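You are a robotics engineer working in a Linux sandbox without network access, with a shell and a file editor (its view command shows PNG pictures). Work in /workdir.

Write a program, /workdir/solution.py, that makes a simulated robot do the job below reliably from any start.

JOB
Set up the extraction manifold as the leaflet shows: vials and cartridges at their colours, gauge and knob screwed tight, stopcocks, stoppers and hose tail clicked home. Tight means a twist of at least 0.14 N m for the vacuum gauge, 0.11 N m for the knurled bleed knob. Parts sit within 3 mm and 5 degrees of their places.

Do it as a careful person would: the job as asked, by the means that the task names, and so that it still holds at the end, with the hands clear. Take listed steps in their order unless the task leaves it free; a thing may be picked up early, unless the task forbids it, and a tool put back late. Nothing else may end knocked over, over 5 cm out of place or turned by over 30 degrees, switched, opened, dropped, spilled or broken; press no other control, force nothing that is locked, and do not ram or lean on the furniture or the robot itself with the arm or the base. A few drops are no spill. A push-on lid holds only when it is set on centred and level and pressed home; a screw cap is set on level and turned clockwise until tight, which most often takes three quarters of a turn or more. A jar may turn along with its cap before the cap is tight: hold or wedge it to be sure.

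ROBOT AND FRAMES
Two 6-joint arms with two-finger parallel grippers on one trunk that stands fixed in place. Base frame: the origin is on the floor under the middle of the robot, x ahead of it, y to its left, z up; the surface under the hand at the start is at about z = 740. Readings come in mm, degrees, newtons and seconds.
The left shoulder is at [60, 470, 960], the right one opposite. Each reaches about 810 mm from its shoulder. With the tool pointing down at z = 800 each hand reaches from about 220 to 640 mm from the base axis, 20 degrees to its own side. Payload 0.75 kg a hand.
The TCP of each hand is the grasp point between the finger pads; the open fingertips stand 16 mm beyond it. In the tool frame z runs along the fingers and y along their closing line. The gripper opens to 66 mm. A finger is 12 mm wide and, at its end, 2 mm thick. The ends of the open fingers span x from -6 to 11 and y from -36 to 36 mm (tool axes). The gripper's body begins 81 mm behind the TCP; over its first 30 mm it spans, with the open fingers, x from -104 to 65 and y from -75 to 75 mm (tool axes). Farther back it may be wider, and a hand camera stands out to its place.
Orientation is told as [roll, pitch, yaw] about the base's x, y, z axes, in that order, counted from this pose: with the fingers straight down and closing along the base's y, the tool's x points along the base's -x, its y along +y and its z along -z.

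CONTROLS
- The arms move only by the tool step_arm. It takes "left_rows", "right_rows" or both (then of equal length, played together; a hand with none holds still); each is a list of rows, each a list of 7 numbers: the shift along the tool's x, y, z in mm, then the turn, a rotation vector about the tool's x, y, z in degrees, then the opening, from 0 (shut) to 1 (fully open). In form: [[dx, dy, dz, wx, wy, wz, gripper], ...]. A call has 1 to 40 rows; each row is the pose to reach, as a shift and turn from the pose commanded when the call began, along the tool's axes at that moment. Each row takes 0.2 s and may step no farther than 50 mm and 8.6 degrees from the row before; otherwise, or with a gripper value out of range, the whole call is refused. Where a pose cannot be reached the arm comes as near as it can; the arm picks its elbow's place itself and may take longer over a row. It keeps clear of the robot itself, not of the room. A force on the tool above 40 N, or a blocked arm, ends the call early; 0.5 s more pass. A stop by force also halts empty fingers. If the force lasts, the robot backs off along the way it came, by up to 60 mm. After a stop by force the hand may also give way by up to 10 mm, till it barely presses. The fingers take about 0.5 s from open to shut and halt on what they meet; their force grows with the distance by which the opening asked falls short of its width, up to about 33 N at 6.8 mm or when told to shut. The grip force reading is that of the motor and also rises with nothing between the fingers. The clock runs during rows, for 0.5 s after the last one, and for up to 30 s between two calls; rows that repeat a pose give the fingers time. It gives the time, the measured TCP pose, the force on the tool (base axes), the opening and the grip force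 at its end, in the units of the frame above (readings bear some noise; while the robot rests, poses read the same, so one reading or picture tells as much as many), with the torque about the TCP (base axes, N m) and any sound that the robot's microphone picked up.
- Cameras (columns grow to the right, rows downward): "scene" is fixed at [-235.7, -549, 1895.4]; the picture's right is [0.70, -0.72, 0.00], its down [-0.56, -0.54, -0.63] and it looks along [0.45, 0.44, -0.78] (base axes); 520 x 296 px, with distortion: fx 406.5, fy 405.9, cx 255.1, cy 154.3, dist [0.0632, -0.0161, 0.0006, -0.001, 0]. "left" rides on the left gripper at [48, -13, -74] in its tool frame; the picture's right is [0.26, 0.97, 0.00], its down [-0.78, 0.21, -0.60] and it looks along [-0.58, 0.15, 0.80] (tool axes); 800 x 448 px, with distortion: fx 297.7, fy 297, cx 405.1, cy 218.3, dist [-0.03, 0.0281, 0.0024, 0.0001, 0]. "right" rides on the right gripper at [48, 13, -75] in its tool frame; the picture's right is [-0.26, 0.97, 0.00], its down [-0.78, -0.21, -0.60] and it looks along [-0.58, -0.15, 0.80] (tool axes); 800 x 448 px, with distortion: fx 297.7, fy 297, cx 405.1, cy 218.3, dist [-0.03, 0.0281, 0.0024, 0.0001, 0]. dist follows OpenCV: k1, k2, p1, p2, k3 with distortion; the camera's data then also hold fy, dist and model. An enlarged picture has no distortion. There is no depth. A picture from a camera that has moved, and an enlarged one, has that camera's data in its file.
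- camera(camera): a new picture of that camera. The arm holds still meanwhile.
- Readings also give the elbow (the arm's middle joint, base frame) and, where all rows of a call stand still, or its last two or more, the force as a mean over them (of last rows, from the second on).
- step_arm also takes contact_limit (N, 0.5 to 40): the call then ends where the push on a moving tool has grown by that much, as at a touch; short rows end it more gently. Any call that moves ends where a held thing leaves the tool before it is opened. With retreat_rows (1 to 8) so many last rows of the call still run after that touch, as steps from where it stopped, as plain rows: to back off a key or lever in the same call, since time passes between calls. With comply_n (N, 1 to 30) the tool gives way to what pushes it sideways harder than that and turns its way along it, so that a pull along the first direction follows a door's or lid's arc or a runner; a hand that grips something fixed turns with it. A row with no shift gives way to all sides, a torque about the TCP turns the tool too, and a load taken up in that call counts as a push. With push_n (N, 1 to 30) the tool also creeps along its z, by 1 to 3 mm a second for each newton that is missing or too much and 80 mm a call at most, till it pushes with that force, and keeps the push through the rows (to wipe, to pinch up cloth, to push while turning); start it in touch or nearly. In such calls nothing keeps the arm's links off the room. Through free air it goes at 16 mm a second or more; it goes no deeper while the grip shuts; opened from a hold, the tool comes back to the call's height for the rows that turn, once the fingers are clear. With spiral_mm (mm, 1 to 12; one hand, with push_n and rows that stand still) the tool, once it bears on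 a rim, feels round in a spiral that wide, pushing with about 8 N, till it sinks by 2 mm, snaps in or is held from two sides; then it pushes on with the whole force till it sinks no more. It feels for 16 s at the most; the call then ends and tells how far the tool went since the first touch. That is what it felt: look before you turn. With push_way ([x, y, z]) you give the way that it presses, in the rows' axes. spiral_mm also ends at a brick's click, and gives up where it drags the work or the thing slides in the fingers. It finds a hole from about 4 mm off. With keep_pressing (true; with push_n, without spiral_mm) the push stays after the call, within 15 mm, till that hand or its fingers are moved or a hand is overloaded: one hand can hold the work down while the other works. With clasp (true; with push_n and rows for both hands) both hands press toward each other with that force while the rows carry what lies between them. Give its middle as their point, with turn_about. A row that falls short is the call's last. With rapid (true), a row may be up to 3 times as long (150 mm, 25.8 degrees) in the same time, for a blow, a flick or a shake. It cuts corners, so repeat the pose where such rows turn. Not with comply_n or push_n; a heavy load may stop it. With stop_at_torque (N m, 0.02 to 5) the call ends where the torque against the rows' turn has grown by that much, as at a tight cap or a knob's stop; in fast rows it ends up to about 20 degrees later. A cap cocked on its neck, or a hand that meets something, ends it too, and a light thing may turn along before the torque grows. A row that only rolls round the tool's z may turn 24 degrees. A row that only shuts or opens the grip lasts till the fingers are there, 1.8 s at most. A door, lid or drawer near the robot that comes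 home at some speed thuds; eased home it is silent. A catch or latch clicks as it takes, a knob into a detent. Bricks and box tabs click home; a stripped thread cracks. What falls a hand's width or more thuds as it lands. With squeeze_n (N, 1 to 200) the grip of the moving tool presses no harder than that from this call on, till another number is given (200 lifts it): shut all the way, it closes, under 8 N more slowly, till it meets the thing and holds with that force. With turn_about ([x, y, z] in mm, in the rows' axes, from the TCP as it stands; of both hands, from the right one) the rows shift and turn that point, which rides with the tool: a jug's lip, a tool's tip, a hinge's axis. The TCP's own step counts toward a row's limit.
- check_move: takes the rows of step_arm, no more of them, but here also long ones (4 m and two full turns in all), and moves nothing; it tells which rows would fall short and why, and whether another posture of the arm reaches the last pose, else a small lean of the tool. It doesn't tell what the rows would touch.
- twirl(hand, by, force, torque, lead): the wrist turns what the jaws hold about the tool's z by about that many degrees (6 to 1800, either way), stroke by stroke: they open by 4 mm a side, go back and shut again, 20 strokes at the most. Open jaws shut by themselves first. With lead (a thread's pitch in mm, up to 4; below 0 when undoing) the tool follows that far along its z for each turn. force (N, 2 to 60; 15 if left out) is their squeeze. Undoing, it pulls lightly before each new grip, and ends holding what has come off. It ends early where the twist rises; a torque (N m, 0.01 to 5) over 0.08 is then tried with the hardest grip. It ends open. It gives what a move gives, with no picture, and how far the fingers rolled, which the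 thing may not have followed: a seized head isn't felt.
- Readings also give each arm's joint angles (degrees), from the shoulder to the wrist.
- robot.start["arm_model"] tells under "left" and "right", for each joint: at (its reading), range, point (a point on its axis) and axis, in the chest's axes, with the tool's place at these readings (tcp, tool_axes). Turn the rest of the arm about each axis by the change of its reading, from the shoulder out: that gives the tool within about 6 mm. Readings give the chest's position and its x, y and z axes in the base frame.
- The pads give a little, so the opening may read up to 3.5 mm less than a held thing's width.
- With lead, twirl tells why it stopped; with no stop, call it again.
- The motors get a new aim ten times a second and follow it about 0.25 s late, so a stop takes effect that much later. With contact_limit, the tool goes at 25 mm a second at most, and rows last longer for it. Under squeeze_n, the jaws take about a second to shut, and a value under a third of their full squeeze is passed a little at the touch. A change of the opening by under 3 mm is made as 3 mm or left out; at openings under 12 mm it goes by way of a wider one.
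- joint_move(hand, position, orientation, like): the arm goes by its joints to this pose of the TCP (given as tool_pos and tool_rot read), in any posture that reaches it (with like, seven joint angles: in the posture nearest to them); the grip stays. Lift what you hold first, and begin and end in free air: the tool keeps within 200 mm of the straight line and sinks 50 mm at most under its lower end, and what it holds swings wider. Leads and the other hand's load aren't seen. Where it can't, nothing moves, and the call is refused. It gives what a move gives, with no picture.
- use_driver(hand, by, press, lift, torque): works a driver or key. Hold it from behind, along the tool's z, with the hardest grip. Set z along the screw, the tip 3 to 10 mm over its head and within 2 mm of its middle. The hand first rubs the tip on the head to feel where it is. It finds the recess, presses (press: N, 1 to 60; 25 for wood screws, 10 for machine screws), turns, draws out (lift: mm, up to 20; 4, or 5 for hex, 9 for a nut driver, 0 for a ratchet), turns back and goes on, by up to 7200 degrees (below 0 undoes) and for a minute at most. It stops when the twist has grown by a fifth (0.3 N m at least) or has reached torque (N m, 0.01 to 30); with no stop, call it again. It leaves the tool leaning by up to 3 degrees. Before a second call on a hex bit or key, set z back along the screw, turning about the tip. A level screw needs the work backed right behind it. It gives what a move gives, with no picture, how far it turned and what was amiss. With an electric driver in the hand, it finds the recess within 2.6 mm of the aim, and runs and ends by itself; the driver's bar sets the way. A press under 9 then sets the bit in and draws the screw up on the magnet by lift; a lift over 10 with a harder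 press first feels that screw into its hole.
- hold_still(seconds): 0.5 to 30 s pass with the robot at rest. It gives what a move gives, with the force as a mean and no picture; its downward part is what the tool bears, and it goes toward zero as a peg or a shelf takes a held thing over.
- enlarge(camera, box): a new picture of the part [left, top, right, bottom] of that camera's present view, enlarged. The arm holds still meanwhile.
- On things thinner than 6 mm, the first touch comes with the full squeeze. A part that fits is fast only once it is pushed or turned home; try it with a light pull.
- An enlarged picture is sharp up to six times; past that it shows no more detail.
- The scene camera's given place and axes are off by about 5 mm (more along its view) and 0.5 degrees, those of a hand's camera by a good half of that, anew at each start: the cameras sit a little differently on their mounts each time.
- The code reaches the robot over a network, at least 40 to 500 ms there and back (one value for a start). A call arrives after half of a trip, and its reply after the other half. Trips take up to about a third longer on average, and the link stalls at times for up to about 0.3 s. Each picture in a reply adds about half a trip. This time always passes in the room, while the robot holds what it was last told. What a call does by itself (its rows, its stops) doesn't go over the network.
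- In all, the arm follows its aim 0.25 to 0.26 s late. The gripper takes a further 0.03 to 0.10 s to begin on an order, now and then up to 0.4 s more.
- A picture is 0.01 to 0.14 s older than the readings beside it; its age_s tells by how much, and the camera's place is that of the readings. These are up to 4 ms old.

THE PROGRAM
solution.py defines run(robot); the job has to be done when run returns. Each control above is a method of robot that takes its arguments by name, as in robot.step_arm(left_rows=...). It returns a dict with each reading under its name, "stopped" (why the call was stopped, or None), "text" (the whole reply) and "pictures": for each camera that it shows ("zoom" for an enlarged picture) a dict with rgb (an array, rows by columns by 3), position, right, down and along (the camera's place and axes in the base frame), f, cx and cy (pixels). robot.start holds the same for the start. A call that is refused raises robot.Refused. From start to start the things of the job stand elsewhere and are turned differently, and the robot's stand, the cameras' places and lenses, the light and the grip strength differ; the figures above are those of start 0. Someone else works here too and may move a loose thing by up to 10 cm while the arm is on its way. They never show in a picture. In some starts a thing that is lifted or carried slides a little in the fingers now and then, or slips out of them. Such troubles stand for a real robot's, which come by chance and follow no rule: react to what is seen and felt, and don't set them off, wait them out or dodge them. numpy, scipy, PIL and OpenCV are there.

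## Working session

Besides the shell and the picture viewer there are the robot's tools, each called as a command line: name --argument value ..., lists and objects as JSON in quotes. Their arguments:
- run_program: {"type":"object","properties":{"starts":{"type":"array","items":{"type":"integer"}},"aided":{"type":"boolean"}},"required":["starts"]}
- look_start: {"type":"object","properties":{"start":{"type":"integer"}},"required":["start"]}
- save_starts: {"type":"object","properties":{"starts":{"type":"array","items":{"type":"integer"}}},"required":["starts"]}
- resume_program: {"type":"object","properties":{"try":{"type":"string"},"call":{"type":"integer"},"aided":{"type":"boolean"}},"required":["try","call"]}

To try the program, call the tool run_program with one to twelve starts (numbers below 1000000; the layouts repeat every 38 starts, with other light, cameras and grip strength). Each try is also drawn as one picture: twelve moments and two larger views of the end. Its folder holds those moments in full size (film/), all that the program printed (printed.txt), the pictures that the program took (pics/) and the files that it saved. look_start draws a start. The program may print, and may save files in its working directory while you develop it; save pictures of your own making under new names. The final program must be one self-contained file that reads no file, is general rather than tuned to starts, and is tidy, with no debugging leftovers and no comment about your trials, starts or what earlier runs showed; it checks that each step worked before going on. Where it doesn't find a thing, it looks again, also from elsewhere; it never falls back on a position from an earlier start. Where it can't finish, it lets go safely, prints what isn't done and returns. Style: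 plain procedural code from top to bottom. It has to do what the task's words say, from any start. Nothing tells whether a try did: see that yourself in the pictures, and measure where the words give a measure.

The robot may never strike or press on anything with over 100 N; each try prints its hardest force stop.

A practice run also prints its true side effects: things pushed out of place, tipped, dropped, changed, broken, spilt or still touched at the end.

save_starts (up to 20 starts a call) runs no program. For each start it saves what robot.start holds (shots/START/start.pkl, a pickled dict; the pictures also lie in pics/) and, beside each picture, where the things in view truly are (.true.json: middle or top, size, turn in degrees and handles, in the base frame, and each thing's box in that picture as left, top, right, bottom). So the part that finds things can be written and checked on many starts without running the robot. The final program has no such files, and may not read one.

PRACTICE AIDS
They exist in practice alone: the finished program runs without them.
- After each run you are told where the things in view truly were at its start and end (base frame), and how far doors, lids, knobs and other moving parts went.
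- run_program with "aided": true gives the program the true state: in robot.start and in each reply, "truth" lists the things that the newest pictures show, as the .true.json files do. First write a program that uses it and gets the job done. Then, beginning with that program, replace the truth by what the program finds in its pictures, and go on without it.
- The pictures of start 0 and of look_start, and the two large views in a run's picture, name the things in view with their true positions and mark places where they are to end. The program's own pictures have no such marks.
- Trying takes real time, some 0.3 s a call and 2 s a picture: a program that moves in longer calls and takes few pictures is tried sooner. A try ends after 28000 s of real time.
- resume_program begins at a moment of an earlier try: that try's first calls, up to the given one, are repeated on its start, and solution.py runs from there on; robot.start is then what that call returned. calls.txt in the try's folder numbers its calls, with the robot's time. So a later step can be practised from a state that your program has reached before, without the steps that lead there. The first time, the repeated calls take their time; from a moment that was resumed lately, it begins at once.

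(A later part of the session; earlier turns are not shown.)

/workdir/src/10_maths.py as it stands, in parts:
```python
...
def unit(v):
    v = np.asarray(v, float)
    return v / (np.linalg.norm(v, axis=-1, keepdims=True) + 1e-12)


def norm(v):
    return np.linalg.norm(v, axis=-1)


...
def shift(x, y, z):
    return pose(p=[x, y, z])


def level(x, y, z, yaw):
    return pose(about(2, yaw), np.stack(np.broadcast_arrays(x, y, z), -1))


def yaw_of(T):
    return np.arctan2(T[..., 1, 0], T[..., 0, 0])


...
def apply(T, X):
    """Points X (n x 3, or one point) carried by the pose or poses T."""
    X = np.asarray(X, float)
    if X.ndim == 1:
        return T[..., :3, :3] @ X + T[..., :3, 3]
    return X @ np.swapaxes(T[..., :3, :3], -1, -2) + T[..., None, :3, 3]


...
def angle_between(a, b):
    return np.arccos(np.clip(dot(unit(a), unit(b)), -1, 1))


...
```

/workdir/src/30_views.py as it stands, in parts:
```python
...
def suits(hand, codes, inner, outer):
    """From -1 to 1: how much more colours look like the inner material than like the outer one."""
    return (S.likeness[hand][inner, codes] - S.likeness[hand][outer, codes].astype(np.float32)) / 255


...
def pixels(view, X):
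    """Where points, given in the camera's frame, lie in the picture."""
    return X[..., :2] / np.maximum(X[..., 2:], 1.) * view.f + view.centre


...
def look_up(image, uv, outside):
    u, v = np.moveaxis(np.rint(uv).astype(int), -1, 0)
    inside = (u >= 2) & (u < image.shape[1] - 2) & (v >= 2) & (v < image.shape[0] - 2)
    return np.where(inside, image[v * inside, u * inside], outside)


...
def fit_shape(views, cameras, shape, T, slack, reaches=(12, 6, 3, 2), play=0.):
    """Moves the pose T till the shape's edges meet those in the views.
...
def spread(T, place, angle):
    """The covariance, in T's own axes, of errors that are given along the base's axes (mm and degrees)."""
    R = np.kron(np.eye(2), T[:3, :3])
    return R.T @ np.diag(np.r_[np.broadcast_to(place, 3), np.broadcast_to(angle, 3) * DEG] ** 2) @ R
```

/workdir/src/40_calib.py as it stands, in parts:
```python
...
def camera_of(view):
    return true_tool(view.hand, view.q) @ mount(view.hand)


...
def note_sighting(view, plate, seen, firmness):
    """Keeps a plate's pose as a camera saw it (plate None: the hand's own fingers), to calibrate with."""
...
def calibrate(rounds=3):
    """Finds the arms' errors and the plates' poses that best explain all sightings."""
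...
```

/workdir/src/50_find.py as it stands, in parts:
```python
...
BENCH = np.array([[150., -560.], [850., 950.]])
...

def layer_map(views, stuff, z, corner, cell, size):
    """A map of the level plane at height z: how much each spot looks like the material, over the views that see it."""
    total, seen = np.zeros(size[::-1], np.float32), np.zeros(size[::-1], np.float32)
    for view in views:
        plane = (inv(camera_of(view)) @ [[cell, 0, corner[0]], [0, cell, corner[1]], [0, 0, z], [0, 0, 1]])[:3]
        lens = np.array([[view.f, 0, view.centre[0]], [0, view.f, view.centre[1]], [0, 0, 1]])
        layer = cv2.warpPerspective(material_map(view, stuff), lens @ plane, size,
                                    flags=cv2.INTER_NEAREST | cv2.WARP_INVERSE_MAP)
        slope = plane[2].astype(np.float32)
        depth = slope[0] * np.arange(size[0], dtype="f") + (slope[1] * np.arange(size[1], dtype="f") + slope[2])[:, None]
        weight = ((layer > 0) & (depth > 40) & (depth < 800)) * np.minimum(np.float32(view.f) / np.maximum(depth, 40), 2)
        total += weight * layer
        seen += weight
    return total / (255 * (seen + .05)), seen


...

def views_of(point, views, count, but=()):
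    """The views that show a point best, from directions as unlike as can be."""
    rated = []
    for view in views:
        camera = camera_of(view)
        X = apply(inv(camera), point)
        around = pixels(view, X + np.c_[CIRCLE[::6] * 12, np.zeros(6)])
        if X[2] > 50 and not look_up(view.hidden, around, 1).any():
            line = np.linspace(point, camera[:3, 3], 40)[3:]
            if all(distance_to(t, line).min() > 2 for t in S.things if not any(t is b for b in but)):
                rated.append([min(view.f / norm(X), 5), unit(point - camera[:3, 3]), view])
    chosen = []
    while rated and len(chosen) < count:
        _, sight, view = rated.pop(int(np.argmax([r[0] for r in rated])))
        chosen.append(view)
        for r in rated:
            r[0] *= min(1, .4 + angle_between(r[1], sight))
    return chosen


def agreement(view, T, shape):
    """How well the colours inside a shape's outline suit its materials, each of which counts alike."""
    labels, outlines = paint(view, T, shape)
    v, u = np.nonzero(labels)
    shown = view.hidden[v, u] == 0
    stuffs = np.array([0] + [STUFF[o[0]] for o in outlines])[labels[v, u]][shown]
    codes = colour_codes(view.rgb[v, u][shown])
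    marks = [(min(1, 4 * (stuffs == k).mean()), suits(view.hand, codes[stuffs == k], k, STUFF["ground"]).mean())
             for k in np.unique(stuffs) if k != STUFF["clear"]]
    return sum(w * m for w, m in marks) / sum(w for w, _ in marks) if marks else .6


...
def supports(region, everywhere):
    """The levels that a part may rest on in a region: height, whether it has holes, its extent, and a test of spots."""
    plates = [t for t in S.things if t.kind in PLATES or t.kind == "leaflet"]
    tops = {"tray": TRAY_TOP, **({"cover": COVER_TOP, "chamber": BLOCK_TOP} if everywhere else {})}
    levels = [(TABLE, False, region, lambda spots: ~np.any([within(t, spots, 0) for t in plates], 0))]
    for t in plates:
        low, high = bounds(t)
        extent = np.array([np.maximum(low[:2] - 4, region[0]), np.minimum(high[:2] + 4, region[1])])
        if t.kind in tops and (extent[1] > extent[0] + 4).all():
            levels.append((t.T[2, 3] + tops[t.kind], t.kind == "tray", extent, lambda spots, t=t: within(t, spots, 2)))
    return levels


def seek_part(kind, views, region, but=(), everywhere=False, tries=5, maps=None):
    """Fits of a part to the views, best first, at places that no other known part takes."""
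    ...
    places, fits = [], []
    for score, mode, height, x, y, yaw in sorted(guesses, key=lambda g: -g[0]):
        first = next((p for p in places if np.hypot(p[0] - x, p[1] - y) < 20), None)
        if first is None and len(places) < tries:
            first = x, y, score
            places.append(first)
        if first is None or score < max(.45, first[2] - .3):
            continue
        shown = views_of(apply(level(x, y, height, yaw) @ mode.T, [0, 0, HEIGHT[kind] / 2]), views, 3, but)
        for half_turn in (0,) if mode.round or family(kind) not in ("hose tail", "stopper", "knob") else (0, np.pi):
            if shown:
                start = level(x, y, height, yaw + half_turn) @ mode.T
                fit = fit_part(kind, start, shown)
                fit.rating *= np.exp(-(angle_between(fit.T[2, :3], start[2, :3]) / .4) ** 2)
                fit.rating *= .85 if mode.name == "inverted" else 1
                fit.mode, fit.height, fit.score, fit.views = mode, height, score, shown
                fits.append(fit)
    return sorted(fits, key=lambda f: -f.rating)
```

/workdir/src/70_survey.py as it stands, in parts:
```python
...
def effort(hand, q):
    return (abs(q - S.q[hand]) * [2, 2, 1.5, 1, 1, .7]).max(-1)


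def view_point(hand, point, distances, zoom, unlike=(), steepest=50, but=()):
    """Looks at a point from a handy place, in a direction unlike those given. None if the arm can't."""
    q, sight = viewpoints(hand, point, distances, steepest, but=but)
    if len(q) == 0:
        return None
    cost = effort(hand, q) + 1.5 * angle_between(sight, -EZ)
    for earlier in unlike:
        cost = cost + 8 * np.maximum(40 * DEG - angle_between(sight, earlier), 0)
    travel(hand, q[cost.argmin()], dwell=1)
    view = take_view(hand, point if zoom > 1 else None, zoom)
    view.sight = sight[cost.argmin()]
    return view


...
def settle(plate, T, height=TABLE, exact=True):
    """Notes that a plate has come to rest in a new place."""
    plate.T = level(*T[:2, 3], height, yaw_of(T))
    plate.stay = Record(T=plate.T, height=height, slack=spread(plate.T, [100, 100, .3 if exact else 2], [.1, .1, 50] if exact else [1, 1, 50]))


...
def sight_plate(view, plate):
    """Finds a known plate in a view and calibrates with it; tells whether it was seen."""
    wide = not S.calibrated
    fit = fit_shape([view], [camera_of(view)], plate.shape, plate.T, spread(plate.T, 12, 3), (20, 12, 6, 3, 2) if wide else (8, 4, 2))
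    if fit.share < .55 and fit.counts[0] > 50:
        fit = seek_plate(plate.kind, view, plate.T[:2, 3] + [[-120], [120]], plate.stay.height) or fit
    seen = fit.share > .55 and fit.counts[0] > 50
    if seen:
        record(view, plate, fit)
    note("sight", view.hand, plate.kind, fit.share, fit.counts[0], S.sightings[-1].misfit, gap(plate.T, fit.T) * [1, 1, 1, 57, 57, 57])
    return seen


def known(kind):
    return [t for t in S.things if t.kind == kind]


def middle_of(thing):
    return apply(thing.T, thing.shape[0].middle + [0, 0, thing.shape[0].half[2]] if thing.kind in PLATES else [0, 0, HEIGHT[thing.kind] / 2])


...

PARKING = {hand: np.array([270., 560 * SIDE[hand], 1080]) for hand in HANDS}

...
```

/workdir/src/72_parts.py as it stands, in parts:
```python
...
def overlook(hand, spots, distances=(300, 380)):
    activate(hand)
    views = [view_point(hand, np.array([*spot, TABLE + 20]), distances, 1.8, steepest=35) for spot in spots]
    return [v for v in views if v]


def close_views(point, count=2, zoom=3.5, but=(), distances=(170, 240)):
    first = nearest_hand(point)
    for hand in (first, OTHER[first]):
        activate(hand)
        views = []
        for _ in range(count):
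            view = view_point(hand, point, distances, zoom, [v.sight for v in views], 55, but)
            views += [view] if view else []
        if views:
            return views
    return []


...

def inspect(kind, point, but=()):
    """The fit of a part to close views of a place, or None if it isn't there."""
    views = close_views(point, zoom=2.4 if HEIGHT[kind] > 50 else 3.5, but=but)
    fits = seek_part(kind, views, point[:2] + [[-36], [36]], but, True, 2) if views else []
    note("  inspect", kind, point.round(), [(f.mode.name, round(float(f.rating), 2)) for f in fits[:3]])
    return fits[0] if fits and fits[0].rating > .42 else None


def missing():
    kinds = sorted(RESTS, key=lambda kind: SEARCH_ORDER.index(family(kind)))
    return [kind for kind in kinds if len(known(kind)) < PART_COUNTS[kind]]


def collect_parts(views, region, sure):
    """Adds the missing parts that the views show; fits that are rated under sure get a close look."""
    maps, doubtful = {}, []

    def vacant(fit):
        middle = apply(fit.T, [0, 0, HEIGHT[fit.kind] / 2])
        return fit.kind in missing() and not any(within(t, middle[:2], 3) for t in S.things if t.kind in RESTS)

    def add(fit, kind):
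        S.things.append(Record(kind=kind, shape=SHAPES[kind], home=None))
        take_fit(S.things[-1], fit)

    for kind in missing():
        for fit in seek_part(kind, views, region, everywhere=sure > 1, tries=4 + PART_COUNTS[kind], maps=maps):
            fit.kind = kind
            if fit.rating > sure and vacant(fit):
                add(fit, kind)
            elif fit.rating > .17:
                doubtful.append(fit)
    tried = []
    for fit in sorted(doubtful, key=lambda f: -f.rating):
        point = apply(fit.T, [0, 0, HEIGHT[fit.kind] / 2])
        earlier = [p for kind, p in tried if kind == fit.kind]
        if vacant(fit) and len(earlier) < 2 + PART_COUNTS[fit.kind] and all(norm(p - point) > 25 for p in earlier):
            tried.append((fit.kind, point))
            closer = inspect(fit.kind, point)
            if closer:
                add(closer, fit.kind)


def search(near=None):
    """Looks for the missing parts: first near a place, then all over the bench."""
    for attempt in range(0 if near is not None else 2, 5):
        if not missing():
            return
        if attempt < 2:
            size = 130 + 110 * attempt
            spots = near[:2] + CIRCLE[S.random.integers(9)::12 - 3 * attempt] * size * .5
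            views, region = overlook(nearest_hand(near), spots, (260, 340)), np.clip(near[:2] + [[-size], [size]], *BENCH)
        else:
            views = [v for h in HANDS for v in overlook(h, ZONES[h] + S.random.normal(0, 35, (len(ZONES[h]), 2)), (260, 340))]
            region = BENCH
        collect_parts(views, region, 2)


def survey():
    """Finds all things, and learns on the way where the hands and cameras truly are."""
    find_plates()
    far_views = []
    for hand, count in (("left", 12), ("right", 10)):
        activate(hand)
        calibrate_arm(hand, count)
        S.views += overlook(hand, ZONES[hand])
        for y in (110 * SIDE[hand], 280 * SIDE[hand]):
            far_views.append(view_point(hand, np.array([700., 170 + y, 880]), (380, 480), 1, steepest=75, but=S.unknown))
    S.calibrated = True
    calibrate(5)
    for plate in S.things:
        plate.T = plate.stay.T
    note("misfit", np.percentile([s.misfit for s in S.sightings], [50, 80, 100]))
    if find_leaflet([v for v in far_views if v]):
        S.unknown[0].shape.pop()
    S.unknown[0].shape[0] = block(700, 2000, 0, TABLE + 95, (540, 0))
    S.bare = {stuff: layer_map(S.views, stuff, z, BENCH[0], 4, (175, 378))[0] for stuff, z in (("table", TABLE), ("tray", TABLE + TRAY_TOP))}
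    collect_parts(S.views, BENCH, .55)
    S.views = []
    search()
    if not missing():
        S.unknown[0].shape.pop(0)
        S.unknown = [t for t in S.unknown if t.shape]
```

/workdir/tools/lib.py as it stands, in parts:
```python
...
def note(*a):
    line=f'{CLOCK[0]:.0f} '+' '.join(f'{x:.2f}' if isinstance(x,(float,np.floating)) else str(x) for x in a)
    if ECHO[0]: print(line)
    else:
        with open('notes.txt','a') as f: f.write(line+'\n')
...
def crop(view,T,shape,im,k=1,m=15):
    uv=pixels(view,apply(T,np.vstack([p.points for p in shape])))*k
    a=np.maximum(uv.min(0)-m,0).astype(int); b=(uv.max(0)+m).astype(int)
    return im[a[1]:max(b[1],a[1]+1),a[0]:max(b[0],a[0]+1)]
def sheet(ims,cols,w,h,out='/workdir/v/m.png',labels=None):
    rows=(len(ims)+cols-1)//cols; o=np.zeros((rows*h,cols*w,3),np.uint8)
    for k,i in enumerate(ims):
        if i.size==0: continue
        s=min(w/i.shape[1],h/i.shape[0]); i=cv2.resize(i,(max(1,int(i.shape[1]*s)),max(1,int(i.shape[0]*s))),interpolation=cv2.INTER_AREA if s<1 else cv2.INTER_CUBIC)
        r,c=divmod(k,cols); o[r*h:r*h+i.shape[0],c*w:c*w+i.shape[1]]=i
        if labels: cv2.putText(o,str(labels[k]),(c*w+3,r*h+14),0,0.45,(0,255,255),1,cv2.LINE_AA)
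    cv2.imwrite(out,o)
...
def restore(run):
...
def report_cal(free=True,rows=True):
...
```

```bash
cd /workdir; for n in 0 7 30 8 21 14; do echo "== $n"; grep -v "sight\|found\|arrive" runs/018_start$n/notes.txt | cut -c1-150; done
```

```text
== 0
212 misfit [   3.83   20.41 2114.5 ]
212 leaflet 0.63 [133 135  89  51] [720.13 200.5  871.49] [-0.88  0.14  0.45]
212 seen gauge inverted 0.73 [ 247. -290.  758.] 179
212 seen knob upright 0.86 [ 282. -167.  771.] 1
212 seen red cartridge plugged 0.86 [ 443. -128.  792.] 1
212 seen green cartridge upright 0.59 [545. -91. 783.] 1
212 seen blue cartridge upright 0.58 [ 536. -159.  784.] 0
212 seen red vial upright 0.89 [377. 506. 787.] 1
212 seen yellow vial upright 0.87 [402. 660. 788.] 0
212 seen blue vial upright 0.71 [442. 545. 787.] 1
212 seen stopcock plugged 0.86 [ 379. -168.  771.] 1
212 seen stopcock lying 0.86 [ 556. -344.  746.] 90
212 seen stopcock plugged 0.86 [386. -80. 771.] 1
212 seen stopcock plugged 0.86 [ 383. -124.  770.] 1
212 seen stopper plugged 0.80 [326. -76. 764.] 1
212 seen stopper plugged 0.78 [ 323. -119.  765.] 0
212 seen hose tail lying 0.71 [259. -80. 767.] 90
353   inspect yellow cartridge [ 668. -163.  782.] [('upright', 0.45), ('inverted', 0.1), ('lying', 0.05)]
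353 seen yellow cartridge upright 0.45 [ 670. -162.  784.] 2
373   inspect green vial [550. 571. 754.] [('lying', 0.12), ('lying', 0.11), ('lying', 0.09)]
434   inspect green vial [541. 543. 789.] [('lying', 0.26), ('lying', 0.14), ('lying', 0.11)]
== 7
240 misfit [ 1.71  3.11 13.14]
240 leaflet 0.60 [100  36 100  72] [692.14 141.96 870.42] [-0.86  0.18  0.47]
240 seen gauge upright 0.89 [ 338. -242.  777.] 1
240 seen knob upright 0.87 [ 321. -137.  770.] 2
240 seen red cartridge upright 0.81 [ 602. -142.  784.] 3
240 seen yellow cartridge plugged 0.92 [ 511. -219.  791.] 1
240 seen green cartridge lying 0.85 [540.   5. 751.] 88
240 seen blue cartridge upright 0.69 [ 579. -211.  784.] 1
240 seen red vial upright 0.73 [330. 309. 786.] 0
240 seen green vial upright 0.88 [476. 443. 786.] 0
240 seen blue vial upright 0.89 [385. 647. 786.] 0
240 seen stopcock lying 0.90 [424. -49. 746.] 90
240 seen stopcock plugged 0.85 [ 451. -175.  769.] 0
240 seen stopcock plugged 0.85 [ 450. -131.  769.] 0
240 seen stopcock lying 0.83 [ 561. -287.  747.] 92
240 seen stopper plugged 0.77 [ 390. -131.  763.] 0
240 seen stopper lying 0.75 [392. -25. 746.] 90
240 seen hose tail lying 0.83 [303. -21. 745.] 90
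282   inspect yellow vial [645. 606. 754.] [('lying', 0.33), ('lying', 0.32), ('upright', 0.14)]
341   inspect yellow vial [ 318. -118.  771.] [('lying', 0.08), ('lying', 0.07)]
405   inspect yellow vial [ 318. -117.  773.] [('lying', 0.13), ('lying', 0.07)]
475   inspect yellow vial [606. 598. 791.] [('lying', 0.17), ('lying', 0.11), ('lying', 0.11)]
484   inspect yellow vial [633. 597. 792.] [('lying', 0.1), ('lying', 0.09), ('lying', 0.05)]
== 30
213 misfit [ 2.84  9.15 73.04]
213 leaflet 0.71 [93 80 84 21] [822.52 247.08 874.63] [-0.88 -0.17  0.45]
213 seen gauge upright 0.90 [ 393. -209.  777.] 0
213 seen knob upright 0.86 [ 404. -139.  770.] 1
213 seen red cartridge plugged 0.93 [ 558. -138.  791.] 1
213 seen green cartridge lying 0.76 [586. -28. 752.] 89
213 seen blue cartridge upright 0.87 [ 618. -190.  783.] 2
213 seen yellow vial upright 0.78 [430. 601. 786.] 0
213 seen stopcock lying 0.89 [499. -47. 747.] 90
213 seen stopcock plugged 0.87 [ 498. -225.  769.] 0
213 seen stopcock plugged 0.85 [ 498. -181.  769.] 0
213 seen stopcock plugged 0.84 [ 498. -138.  768.] 1
213 seen stopper lying 0.85 [411. -12. 747.] 90
213 seen stopper plugged 0.78 [ 438. -137.  763.] 0
213 seen hose tail upright 0.81 [331. -90. 758.] 1
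250   inspect yellow cartridge [ 570. -310.  784.] [('upright', 0.66), ('inverted', 0.21), ('lying', 0.1)]
250 seen yellow cartridge upright 0.66 [ 566. -303.  783.] 3
268   inspect green vial [564. -11. 755.] [('lying', 0.13), ('lying', 0.1)]
340   inspect blue vial [545. 470. 793.] [('lying', 0.37), ('lying', 0.3), ('upright', 0.04)]
348   inspect green vial [548. 486. 793.] [('lying', 0.35), ('upright', 0.12), ('lying', 0.09)]
359   inspect green vial [562. 511. 793.] [('lying', 0.16), ('lying', 0.16), ('lying', 0.14)]
422   inspect blue vial [544. 474. 793.] [('lying', 0.25), ('lying', 0.15), ('lying', 0.14)]
430   inspect green vial [552. 513. 792.] [('lying', 0.4), ('lying', 0.36), ('upright', 0.12)]
438   inspect red vial [594. 619. 793.] [('lying', 0.31), ('lying', 0.2), ('upright', 0.0)]
449   inspect green vial [565. -10. 754.] [('lying', 0.18), ('lying', 0.12), ('upright', 0.07)]
459   inspect red vial [566. 620. 793.] [('lying', 0.2), ('lying', 0.13), ('upright', 0.12)]
520   inspect blue vial [542. 436. 793.] [('lying', 0.21), ('lying', 0.13), ('lying', 0.08)]
528   inspect green vial [545. 495. 793.] [('lying', 0.17), ('lying', 0.15), ('upright', 0.09)]
537   inspect green vial [550. 481. 824.] [('lying', 0.43), ('lying', 0.4), ('upright', 0.07)]
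537 seen green vial lying 0.43 [554. 493. 793.] 91
== 8
178 misfit [ 3.44  6.11 25.14]
178 leaflet 0.71 [ 84  24 120 145] [762.75 137.81 875.73] [-0.86 -0.15  0.49]
178 seen gauge leaning 0.61 [ 234. -276.  759.] 63
178 seen knob upright 0.85 [ 251. -151.  770.] 3
178 seen red cartridge upright 0.78 [ 613. -147.  783.] 1
178 seen yellow cartridge lying 0.90 [ 420. -328.  751.] 90
178 seen green cartridge upright 0.77 [558. -11. 783.] 1
178 seen blue cartridge plugged 0.94 [ 427. -193.  790.] 1
178 seen yellow vial upright 0.58 [516. 708. 786.] 4
178 seen green vial upright 0.75 [383. 404. 789.] 2
178 seen blue vial upright 0.75 [401. 593. 787.] 1
178 seen stopcock lying 0.90 [412. -27. 746.] 90
178 seen stopcock plugged 0.87 [ 368. -191.  767.] 0
178 seen stopcock plugged 0.87 [ 366. -235.  768.] 1
178 seen stopcock plugged 0.85 [ 369. -146.  767.] 0
178 seen stopper plugged 0.79 [ 309. -144.  761.] 0
178 seen stopper lying 0.78 [322. -41. 745.] 90
178 seen hose tail leaning 0.76 [240. -21. 746.] 97
224   inspect red vial [371. 505. 786.] [('upright', 0.47), ('lying', 0.04)]
224 seen red vial upright 0.47 [368. 508. 789.] 3
== 21
186 misfit [ 2.57  3.66 14.65]
186 leaflet 0.59 [121  90  98  70] [818.84  86.77 872.25] [-0.88 -0.    0.47]
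186 seen gauge upright 0.90 [ 388. -260.  777.] 0
186 seen knob upright 0.85 [ 377. -195.  770.] 3
186 seen red cartridge upright 0.89 [579. -89. 783.] 1
186 seen yellow cartridge upright 0.89 [ 630. -159.  784.] 2
186 seen blue cartridge plugged 0.79 [ 553. -235.  791.] 2
186 seen green vial upright 0.91 [438. 298. 787.] 0
186 seen blue vial upright 0.91 [487. 456. 789.] 1
186 seen stopcock lying 0.88 [ 465. -346.  747.] 89
186 seen stopcock plugged 0.85 [ 494. -234.  769.] 1
186 seen stopcock plugged 0.85 [ 495. -190.  769.] 2
186 seen stopcock plugged 0.80 [ 495. -146.  769.] 1
186 seen stopper lying 0.85 [427. -39. 744.] 90
186 seen stopper plugged 0.77 [ 434. -189.  763.] 0
186 seen hose tail lying 0.86 [ 405. -147.  764.] 88
223   inspect green cartridge [518. -86. 783.] [('upright', 0.74), ('inverted', 0.09), ('lying', 0.08)]
223 seen green cartridge upright 0.74 [522. -86. 783.] 3
240   inspect yellow vial [560. 522. 782.] [('lying', 0.06), ('upright', 0.05)]
251   inspect yellow vial [ 378. -215.  770.] [('lying', 0.08), ('lying', 0.06)]
261   inspect yellow vial [ 377. -174.  770.] [('lying', 0.09), ('lying', 0.07)]
365   inspect yellow vial [ 370. -177.  772.] [('lying', 0.11), ('lying', 0.06)]
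== 14
235 misfit [ 4.46  7.6  44.35]
235 leaflet 0.67 [113  56 107 139] [710.98 195.06 874.46] [-0.85  0.2   0.48]
235 seen gauge upright 0.67 [ 288. -133.  776.] 1
235 seen knob upright 0.85 [231. -61. 771.] 3
235 seen yellow cartridge upright 0.73 [ 516. -149.  785.] 1
235 seen green cartridge plugged 0.90 [425.  -2. 793.] 1
235 seen blue cartridge plugged 0.90 [428. -90. 793.] 2
235 seen red vial upright 0.86 [346. 570. 787.] 0
235 seen yellow vial upright 0.61 [350. 783. 789.] 1
235 seen stopcock lying 0.87 [296.  78. 745.] 90
235 seen stopcock plugged 0.86 [368. -92. 772.] 1
235 seen stopcock plugged 0.85 [ 369. -135.  771.] 1
235 seen stopcock plugged 0.82 [367. -48. 770.] 2
235 seen stopper plugged 0.71 [307. -49. 766.] 1
235 seen stopper plugged 0.67 [307.  -6. 767.] 0
235 seen hose tail lying 0.74 [261. -15. 765.] 93
284   inspect red cartridge [546. 108. 784.] [('upright', 0.68), ('lying', 0.16), ('inverted', 0.13)]
284 seen red cartridge upright 0.68 [546. 109. 784.] 1
296   inspect green vial [228. 581. 786.] [('upright', 0.06)]
304   inspect green vial [360. 505. 786.] [('lying', 0.02), ('lying', 0.01), ('upright', 0.0)]
370   inspect blue vial [356. 629. 786.] [('lying', 0.06), ('upright', 0.05)]
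378   inspect green vial [361. 509. 788.] [('lying', 0.04), ('lying', 0.03)]
386   inspect green vial [312. 519. 754.] [('upright', 0.18), ('upright', 0.03), ('lying', 0.0)]
396   inspect green vial [440. 576. 791.] [('lying', 0.13), ('lying', 0.11), ('lying', 0.09)]
404   inspect blue vial [440. 535. 791.] [('lying', 0.22), ('lying', 0.22), ('upright', 0.0)]
412   inspect blue vial [440. 508. 791.] [('lying', 0.13), ('lying', 0.1), ('upright', 0.0)]
```

```bash
cd /workdir && cat > tools/t_vial.py <<'E'
import sys; sys.path.insert(0,'/workdir/tools')
from lib import *
ims=[]; lab=[]
for run,names in (('018_start14',('green collection','blue collection')),('018_start21',('red collection','yellow collection')),('018_start0',('green collection',)),('018_start7',('yellow collection',))):
    D,V=restore(run)
    for nm in names:
        o=[o for o in D['truth'] if nm in o['name']][0]; P=np.array(o['centre']); U=views_of(P,V,5,[t for t in S.things if t.kind in RESTS])
        for v in U:
            T=inv(camera_of(v))@shift(P[0],P[1],740); ims.append(crop(v,T,SHAPES['red vial'],v.rgb[...,::-1],1,22))
            lab.append(f'{v.n} {angle_between(P-camera_of(v)[:3,3],-EZ)/DEG:.0f}')
sheet(ims,10,150,200,labels=lab)
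E
rm -f v/m.png; python tools/t_vial.py; grep "sight\|found" runs/018_start0/notes.txt | cut -c1-130
```

```text
24 found chamber 0 left 0.78 [118] [416.51 126.51 750.16] 63.51
24 found tray 0 right 0.76 [189] [ 358.5  -164.69  733.92] -93.04
24 found cover 0 left 0.89 [205] [622.4  541.11 737.18] -148.37
24 found carrier 0 left 0.80 [115] [274.37 525.92 743.34] -90.39
35 sight left carrier 0.63 300 15.35 [ 10.52 -31.87  16.95  -2.16  -0.87  -0.32]
40 sight left chamber 0.41 296 15.35 [-3.84 -7.79 13.07  5.53  2.07 -0.52]
45 sight left chamber 0.58 251 22.94 [ -9.12 -29.53 -17.47   3.83  -1.66   2.52]
49 sight left chamber 0.44 272 22.94 [-3.85  2.48  0.91 -5.22  2.06 -0.57]
57 sight left cover 0.97 450 8.32 [-7.    4.35  3.21 -0.15  1.81 -0.59]
65 sight left carrier 0.85 335 9.97 [ 5.91 -1.3  -7.47 -0.07  0.76  0.14]
72 sight left carrier 0.85 456 1.70 [-1.45  0.03  0.    0.02  0.02  0.32]
77 sight left carrier 0.85 315 4.18 [ 2.82  0.01 -0.84  0.5  -0.11 -0.85]
85 sight left cover 0.98 404 5.01 [ 4.4   5.02 -1.49 -0.16  0.14 -0.71]
91 sight left tray 0.64 284 397.75 [ -4.2   26.94   4.22   0.09   0.59 -11.24]
94 sight left tray 0.06 248 397.75 [ -0.1    3.62 -12.88   0.07  -1.09  -1.43]
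105 sight left tray 0.76 288 2019.17 [ -0.19  -3.55  -2.99   0.69  -0.87 178.12]
145 sight right tray 0.58 303 89.48 [-24.67 -10.64   3.33  -1.19   0.99  -1.6 ]
148 sight right tray 0.73 305 9.58 [11.34 -4.24 -7.62 -0.27 -0.39  1.47]
152 sight right tray 0.73 305 4.24 [ 1.33  5.04  4.9  -0.66  0.12 -0.51]
156 sight right tray 0.76 252 5.40 [ 3.29  0.24 -0.82  0.32  0.8   0.16]
163 sight right tray 0.64 276 8.14 [ 2.12 -1.32 -1.62 -0.97  0.09  0.06]
167 sight right tray 0.72 271 3.90 [-0.93  0.44  0.24 -0.48  0.17 -0.09]
172 sight right tray 0.70 222 9.59 [ 0.3  -1.05  1.16  3.12 -0.    0.26]
177 sight right tray 0.66 250 14.63 [-2.65  4.24  4.79  0.66  0.25  0.13]
182 sight right tray 0.72 299 5.17 [-0.23 -0.69 -1.92  0.38  0.16  0.06]
186 sight right tray 0.65 298 2.80 [-0.16 -0.06  0.66 -0.28 -0.18 -0.28]
```

View /workdir/v/m.png

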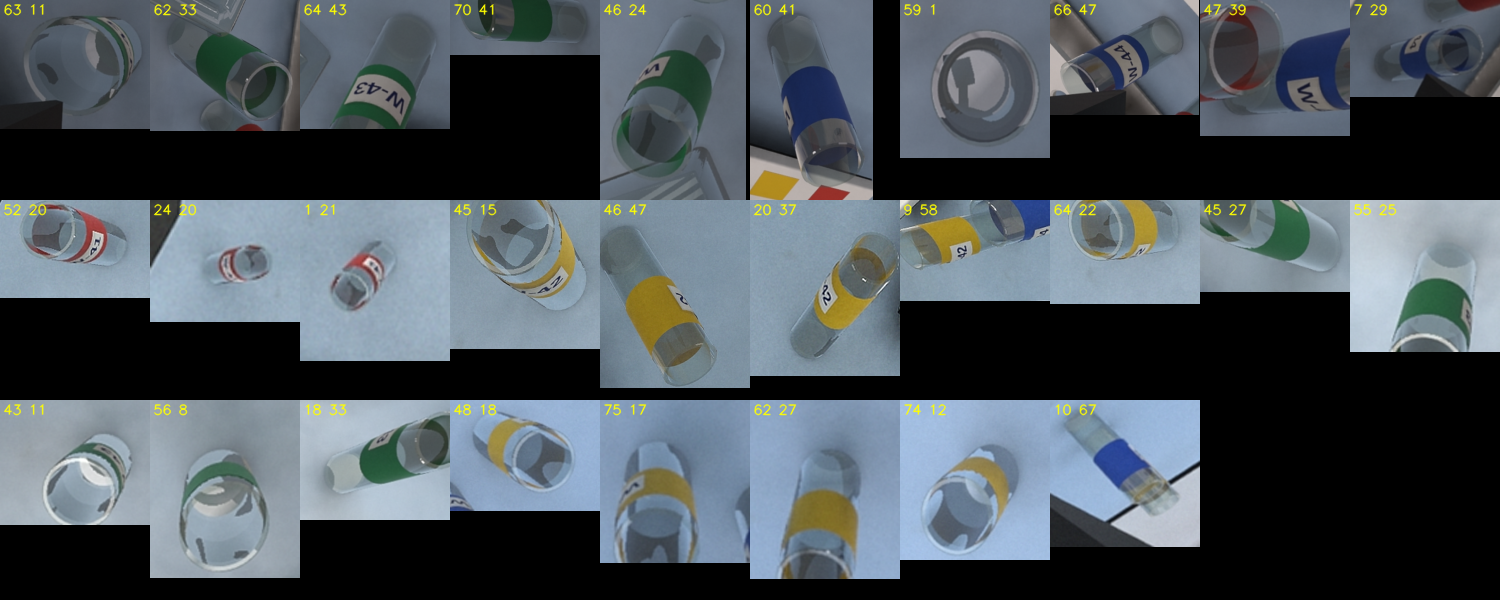

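```bash
cd /workdir && python - <<'E'
p='src/50_find.py'; s=open(p).read()
s=s.replace('''        total += weight * layer
''','''        if stuff in COLOUR_PLACES and z > TABLE + 44:
            weight *= .01 + slant(view, z, corner, cell, size) ** 4
        total += weight * layer
''')
s=s.replace('''def layer_map(''','''def slant(view, z, corner, cell, size):
    """For each spot of a level map, the sine of the angle at which the view looks down on it, from the vertical."""
    x, y, height = np.float32(camera_of(view)[:3, 3] - [*corner, z])
    aside = (cell * np.arange(size[0], dtype="f") - x) ** 2 + ((cell * np.arange(size[1], dtype="f") - y) ** 2)[:, None]
    return np.sqrt(aside / (aside + height ** 2))


def layer_map(''')
s=s.replace("return total / (255 * (seen + .05)), seen","return total / (255 * (seen + .03)), seen")
s=s.replace('''def views_of(point, views, count, but=()):
    """The views that show a point best, from directions as unlike as can be."""''','''def views_of(point, views, count, but=(), axis=np.zeros(3)):
    """The views that show a point best, across an axis and from directions as unlike as can be."""''')
s=s.replace('''rated.append([min(view.f / norm(X), 5), unit(point - camera[:3, 3]), view])
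    chosen = []
    while rated and len(chosen) < count:''','''sight = unit(point - camera[:3, 3])
                rated.append([min(view.f / norm(X), 5) ** .7 * (1.02 - dot(sight, axis) ** 2), sight, view])
    chosen, best = [], max([r[0] for r in rated], default=0)
    rated = [r for r in rated if r[0] > .25 * best]
    while rated and len(chosen) < count:''')
s=s.replace('''        shown = views_of(apply(level(x, y, height, yaw) @ mode.T, [0, 0, HEIGHT[kind] / 2]), views, 3, but)
''','''        start = level(x, y, height, yaw) @ mode.T
        shown = views_of(apply(start, [0, 0, HEIGHT[kind] / 2]), views, 3, but, start[:3, 2] * (HEIGHT[kind] > 50))
''')
s=s.replace('''    marks = [(min(1, 4 * (stuffs == k).mean()), suits(view.hand, codes[stuffs == k], k, STUFF["ground"]).mean())
             for k in np.unique(stuffs) if k != STUFF["clear"]]
''','''    marks = []
    for k in set(stuffs) - {STUFF["clear"]}:
        suited = suits(view.hand, codes[stuffs == k], k, STUFF["ground"])
        if list(STUFF)[k] in COLOUR_PLACES:  # a label may hide a part of the band
            suited = np.sort(suited)[len(suited) // 3:]
        marks.append((min(1, 4 * (stuffs == k).mean()), suited.mean()))
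''')
s=s.replace('''    tops = {"tray": TRAY_TOP, **({"cover": COVER_TOP, "chamber": BLOCK_TOP} if everywhere else {})}''','''    tops = {"tray": TRAY_TOP, **({"cover": COVER_TOP, "chamber": BLOCK_TOP} if everywhere else {})}''')
open(p,'w').write(s)

p='src/70_survey.py'; s=open(p).read()
s=s.replace('''def view_point(hand, point, distances, zoom, unlike=(), steepest=50, but=()):''','''def view_point(hand, point, distances, zoom, unlike=(), steepest=50, but=(), best=0):''')
s=s.replace("cost = effort(hand, q) + 1.5 * angle_between(sight, -EZ)","cost = effort(hand, q) + (5 if best else 1.5) * abs(angle_between(sight, -EZ) - best * DEG)")
s=s.replace('''    seen = fit.share > .55 and fit.counts[0] > 50
    if seen:''','''    seen = fit.share > .55 and fit.counts[0] > 50 and norm(gap(plate.T, fit.T)[3:]) < 9 * DEG
    if seen:''')
s=s.replace('''PARKING = {''','''def recalibrate():
    """Goes through all views again, now that it is known well where each plate should show in them."""
    fingers = [s for s in S.sightings if not s.plate]
    plates = [t for t in S.things if t.kind in PLATES]

    def fits(plate, T, reaches):
        for view in S.views:
            camera = camera_of(view)
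            X = apply(inv(camera), middle_of(plate))
            if 60 < X[2] < 450 and not look_up(view.hidden, pixels(view, X[None]), 1)[0]:
                yield view, fit_shape([view], [camera], plate.shape, T, spread(T, 8, 2), reaches)

    tray = known("tray")[0]
    settle(tray, max((tray.T, tray.T @ level(0, 0, 0, np.pi)), key=lambda T: sum(f.share for _, f in fits(tray, T, (8, 4, 2)))))
    for reaches in ((16, 9, 5, 3, 2), (6, 3, 2)):
        S.sightings = list(fingers)
        for plate in plates:
            for view, fit in fits(plate, plate.T, reaches):
                if fit.share > .63 and fit.counts[0] > 80:
                    note_sighting(view, plate, inv(camera_of(view)) @ fit.T, fit.firmness)
        calibrate(5)
        for plate in plates:
            plate.T = plate.stay.T
        note("misfit", len(S.sightings), np.percentile([s.misfit for s in S.sightings], [50, 80, 100]))


PARKING = {''')
open(p,'w').write(s)

p='src/72_parts.py'; s=open(p).read()
s=s.replace('''    calibrate(5)
    for plate in S.things:
        plate.T = plate.stay.T
    note("misfit", np.percentile([s.misfit for s in S.sightings], [50, 80, 100]))
''','''    recalibrate()
''')
s=s.replace('''    views = [view_point(hand, np.array([*spot, TABLE + 20]), distances, 1.8, steepest=35) for spot in spots]
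    return [v for v in views if v]''','''    views = []
    for spot in spots:
        view = view_point(hand, np.array([*spot, TABLE + 30]), distances, 1.8, [v.sight for v in views[-2:]], 55, S.things, 42)
        views += [view] if view else []
    return views''')
s=s.replace("def close_views(point, count=2, zoom=3.5, but=(), distances=(170, 240)):","def close_views(point, count=2, zoom=3.5, but=(), distances=(170, 240), best=25):")
s=s.replace("[v.sight for v in views], 55, but)\n            views += [view] if view else []\n        if views","[v.sight for v in views], 62, but, best)\n            views += [view] if view else []\n        if views")
s=s.replace('''def inspect(kind, point, but=()):
    """The fit of a part to close views of a place, or None if it isn't there."""
    views = close_views(point, zoom=2.4 if HEIGHT[kind] > 50 else 3.5, but=but)
    fits = seek_part(kind, views, point[:2] + [[-36], [36]], but, True, 2) if views else []''','''def inspect(kind, point, but=(), everywhere=False):
    """The fit of a part to close views of a place, or None if it isn't there."""
    tall = HEIGHT[kind] > 50
    views = close_views(point, 2, 2.2 if tall else 3.5, but, best=52 if tall and point[2] > TABLE + 35 else 30)
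    fits = seek_part(kind, views, point[:2] + [[-36], [36]], but, everywhere, 2) if views else []''')
s=s.replace("fits[0].rating > .42 else None","fits[0].rating > .48 else None")
s=s.replace("def collect_parts(views, region, sure):","def collect_parts(views, region, sure, everywhere=False):").replace("everywhere=sure > 1,","everywhere=everywhere,").replace("closer = inspect(fit.kind, point)","closer = inspect(fit.kind, point, (), everywhere)")
s=s.replace("collect_parts(views, region, 2)","collect_parts(views, region, .7, near is not None and attempt != 2)")
open(p,'w').write(s)
E
cat > tools/t_survey.py <<'E'
import sys; sys.path.insert(0,'/workdir/tools')
from lib import *
import lib
for run in sys.argv[1:]:
    D,V=restore(run); print(run); S.views=[v for v in V if v.f<600 and v.n<46 and (v.f>400 or v.n<9)]
    S.things=[t for t in S.things if t.kind not in RESTS]; t0=time.time(); lib.recalibrate(); print('recal',round(time.time()-t0))
    for o in D['truth']:
        for t in S.things:
            if t.kind in o['name']: print('  ',t.kind,apply(t.T,[54*(t.kind=='chamber'),0,0])[:2]-o['centre'][:2],round(yaw_of(t.T)/DEG-o['yaw'],1),end='')
    print(); lib.inspect=lambda k,p,*a: print('inspect',k,p.round()); ECHO[0]=False; os.chdir('/tmp'); out=[]
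    def tf(thing,fit): thing.T=fit.T; out.append(f'{thing.kind} {fit.rating:.2f}')
    lib.take_fit=tf; collect_parts(S.views,BENCH,.55); ECHO[0]=True; print([o for o in out if 'vial' in o or 'cartr' in o],missing(),round(time.time()-t0))
E
(python tools/t_survey.py 018_start0 018_start7 018_start30 > /tmp/a.txt 2>&1 &) ; python tools/t_survey.py 018_start8 018_start21 018_start14; sleep 8; cat /tmp/a.txt
```

```text
018_start8
0 misfit 35 [ 2.73  5.33 27.9 ]
0 misfit 35 [ 2.66  5.26 26.76]
recal 2
   chamber [-7.68  1.45] 0.4   carrier [-7.21  0.91] 0.5   cover [-6.79  1.03] 0.1
['red cartridge 0.80', 'yellow cartridge 0.84', 'green cartridge 0.90', 'blue cartridge 0.88', 'red vial 0.90', 'yellow vial 0.58', 'green vial 0.91', 'blue vial 0.70'] [] 29
018_start21
0 misfit 33 [ 2.78  3.71 27.3 ]
0 misfit 33 [ 2.91  3.79 18.5 ]
recal 2
   chamber [ 6.2  -8.26] -0.7   carrier [ 7.2 -4.3] -0.9   cover [  7.69 -11.19] -1.2
inspect red vial [580. 399. 786.]
['red cartridge 0.90', 'yellow cartridge 0.88', 'green cartridge 0.87', 'blue cartridge 0.85', 'yellow vial 0.89', 'green vial 0.91', 'blue vial 0.92'] ['red vial'] 24
018_start14
0 misfit 22 [ 4.    5.65 16.13]
0 misfit 21 [ 3.8   5.46 16.3 ]
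recal 2
   chamber [ 1.6  -0.87] -0.2   carrier [200.   -16.12] 8.1   cover [-0.79  1.28] 0.2
inspect yellow vial [351. 787. 788.]
inspect yellow vial [233. -41. 773.]
inspect yellow vial [229. -84. 774.]
['red cartridge 0.75', 'yellow cartridge 0.81', 'green cartridge 0.86', 'blue cartridge 0.87', 'red vial 0.75', 'green vial 0.84', 'blue vial 0.90'] ['yellow vial'] 25
018_start0
0 misfit 33 [ 3.21  5.51 18.32]
0 misfit 34 [ 2.48  4.5  20.33]
recal 2
   chamber [-1.26  3.1 ] 0.0   carrier [-4.48  3.95] 0.9   cover [-3.31  5.74] 0.1
inspect green vial [387. 423. 786.]
inspect yellow cartridge [ 667. -164.  782.]
['red cartridge 0.92', 'green cartridge 0.70', 'blue cartridge 0.73', 'red vial 0.88', 'yellow vial 0.91', 'blue vial 0.89'] ['yellow cartridge', 'green vial'] 31
018_start7
0 misfit 39 [ 1.53  2.96 18.4 ]
0 misfit 39 [ 1.61  3.12 18.35]
recal 2
   chamber [1.15 4.71] 1.3   carrier [-4.35  2.68] 0.5   cover [-3.92  6.75] 1.1
inspect yellow vial [ 320. -156.  770.]
inspect yellow vial [ 318. -116.  769.]
['red cartridge 0.83', 'yellow cartridge 0.92', 'green cartridge 0.89', 'blue cartridge 0.83', 'red vial 0.91', 'green vial 0.91', 'blue vial 0.88'] ['yellow vial'] 26
018_start30
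0 misfit 37 [ 1.63  3.85 25.95]
0 misfit 37 [ 1.6   3.17 27.68]
recal 2
   chamber [ 5.5 -3.9] -0.6   carrier [ 5.18 -2.9 ] -0.2   cover [ 5.89 -4.32] 0.2
inspect blue vial [483. 561. 785.]
inspect yellow vial [560. 584. 786.]
inspect yellow vial [ 405. -159.  771.]
inspect yellow vial [ 403. -118.  772.]
['red cartridge 0.91', 'yellow cartridge 0.87', 'green cartridge 0.87', 'blue cartridge 0.87', 'red vial 0.91', 'green vial 0.77'] ['yellow vial', 'blue vial'] 26
```

```bash
cd /workdir && grep "found\|sight" runs/018_start14/notes.txt | head -16 | cut -c1-120; python - <<'E'
import sys; sys.path.insert(0,'/workdir/tools')
from lib import *
import lib
D,V=restore('018_start8'); S.views=[v for v in V if v.f<600 and v.n<46 and (v.f>400 or v.n<9)]
S.things=[t for t in S.things if t.kind not in RESTS]; lib.recalibrate(); report_cal(True,True)
E
```

```text
25 found chamber 0 left 0.77 [145] [361.7  369.46 734.56] -126.65
25 found tray 0 right 0.73 [191] [339.14 -87.92 728.57] -87.92
25 found cover 0 left 0.92 [218] [458.7  601.63 734.43] -90.11
25 found carrier 0 left 0.63 [156] [461.5  603.32 784.05] -86.65
37 sight left cover 0.98 395 2.13 [-3.93 10.09 -3.46  0.49  0.3   2.72]
41 sight left cover 0.98 394 1.26 [ 3.04 -3.82 -0.12 -0.97 -0.37  1.04]
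49 sight left carrier 0.32 318 1.26 [-2.98  8.46 -6.53  0.16 -2.22 -0.64]
54 sight left carrier 0.36 326 1.26 [-8.64  4.82  8.87  0.39  0.6  -0.9 ]
58 sight left carrier 0.38 373 1.26 [ 0.02  0.3  12.04  0.09  0.89 -0.67]
64 sight left chamber 0.81 207 10.96 [14.07  1.68 -5.3   0.65 -1.08 -0.98]
69 sight left tray 0.56 305 8.99 [-1.73  9.38  4.78 -0.69 -0.62  0.91]
76 sight left tray 0.67 331 6.41 [ 3.26  2.71  3.9  -0.21 -0.89  0.11]
81 sight left chamber 0.50 252 6.41 [ 1.33  1.83 -1.61 -0.56 -1.21  0.07]
93 sight left chamber 0.60 314 7.01 [ 3.98  1.25 -3.36  0.37 -1.19 -0.23]
98 sight left tray 0.70 241 2.74 [-0.25 -1.93  0.69 -0.    0.04 -0.22]
112 sight left carrier 0.38 357 2.74 [-6.59 -0.8  12.89 -0.55  2.56 -0.43]
0 misfit 35 [ 2.73  5.33 27.9 ]
0 misfit 35 [ 2.66  5.26 26.76]
left [-0.63 -0.04 -0.13  1.97  2.55 -2.8  -0.04 -0.01  0.09  0.89 -1.31  2.41 -0.16  0.02 -0.15]
right [ 1.16  0.31 -0.2  -2.97  2.07 -2.08 -0.03 -0.04  0.09 -2.66 -1.03 -0.34  0.22 -0.14 -0.12]
{'chamber': 2.2, 'tray': 1.0, 'cover': 2.5, 'carrier': 1.7}
left chamber 5.3 [ 1.22 -1.7  -2.45 -0.64 -0.45  0.03] [5.51 3.63]
left chamber 9.5 [ 3.73  0.67 -2.33  0.06 -1.37 -0.24] [8.23 3.52]
left chamber 2.9 [ 0.7   0.67  0.88  0.26 -0.16 -0.11] [6.81 3.8 ]
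left chamber 16.1 [ 1.97 -0.8  -2.17 -0.92 -0.76 -0.22] [5.56 3.47]
right chamber 5.0 [-1.58  0.64  2.37  0.43  0.85  0.06] [7.7  3.67]
right chamber 1.6 [0.54 0.01 0.29 0.09 0.01 0.03] [7.37 3.87]
right chamber 3.3 [-0.01  0.45  0.64  0.51 -0.36  0.04] [7.28 3.63]
right chamber 2.8 [-0.65 -0.63  1.17  0.43 -0.1   0.34] [8.9  3.89]
right chamber 2.9 [-0.55 -0.59  1.01  0.38 -0.02  0.02] [8.62 3.84]
right chamber 2.0 [-0.31  0.24  0.39  0.4   0.02  0.09] [8.16 3.73]
right tray 1.8 [-0.33 -0.14  0.54  0.3   0.07 -0.12] [4.48 3.63]
right tray 2.1 [ 0.21  1.06  0.35  0.53 -0.47  0.08] [6.9  3.79]
left tray 3.4 [ 0.16  0.73 -0.72  0.11 -0.21 -0.05] [7.21 3.7 ]
left tray 5.2 [ 0.4  -0.05  0.25 -0.04 -0.58 -0.03] [8.89 3.85]
right tray 1.6 [-0.   -0.43  0.03 -0.01  0.05 -0.07] [4.4  3.21]
right tray 9.6 [0.86 0.42 0.59 0.36 0.88 0.26] [4.91 3.26]
right tray 2.2 [-0.37  0.51 -0.03  0.2  -0.09  0.11] [7.45 3.42]
right tray 2.4 [-0.22 -0.96  0.2  -0.14 -0.03  0.04] [6.83 3.23]
right tray 1.0 [-0.22  0.21 -0.06  0.09 -0.08  0.  ] [4.12 3.35]
right tray 1.6 [ 0.21 -0.22 -0.23  0.01 -0.09  0.1 ] [6.18 3.36]
left cover 1.1 [ 1.11  0.01 -1.4   0.09 -0.29 -0.04] [3.51 3.72]
left cover 2.2 [-0.6   0.42  0.44  0.34  0.31  0.11] [5.51 3.63]
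left cover 5.0 [ 0.44 -0.84 -0.01 -0.46 -0.02  0.04] [5.28 3.28]
left cover 1.9 [ 0.07  0.21  0.4   0.14 -0.03 -0.02] [3.59 3.52]
left cover 2.7 [ 0.36 -0.87 -0.11 -0.15 -0.12  0.05] [6.01 3.47]
left cover 3.4 [ 2.14  0.02  0.88 -0.16 -0.42 -0.  ] [3.41 2.41]
left cover 1.9 [-0.28  0.36 -0.09 -0.13  0.08  0.01] [5.45 3.68]
left carrier 2.0 [-0.45 -0.32  0.79  0.48  0.22 -0.08] [5.51 3.63]
left carrier 2.1 [ 0.08  0.6  -0.7   0.27 -0.01 -0.07] [5.42 3.22]
left carrier 2.1 [ 0.46  0.42  0.25  0.19 -0.41 -0.06] [1.08 3.61]
left carrier 2.6 [ 0.5  -0.81  0.43 -0.21 -0.21  0.03] [2.   3.26]
left carrier 4.1 [ 1.26 -0.17 -0.05 -0.31 -0.39 -0.03] [3.41 2.41]
left carrier 1.1 [-0.36  0.08 -0.82  0.22  0.05 -0.15] [5.45 3.68]
misfit [ 2.58  5.07 26.34]
```

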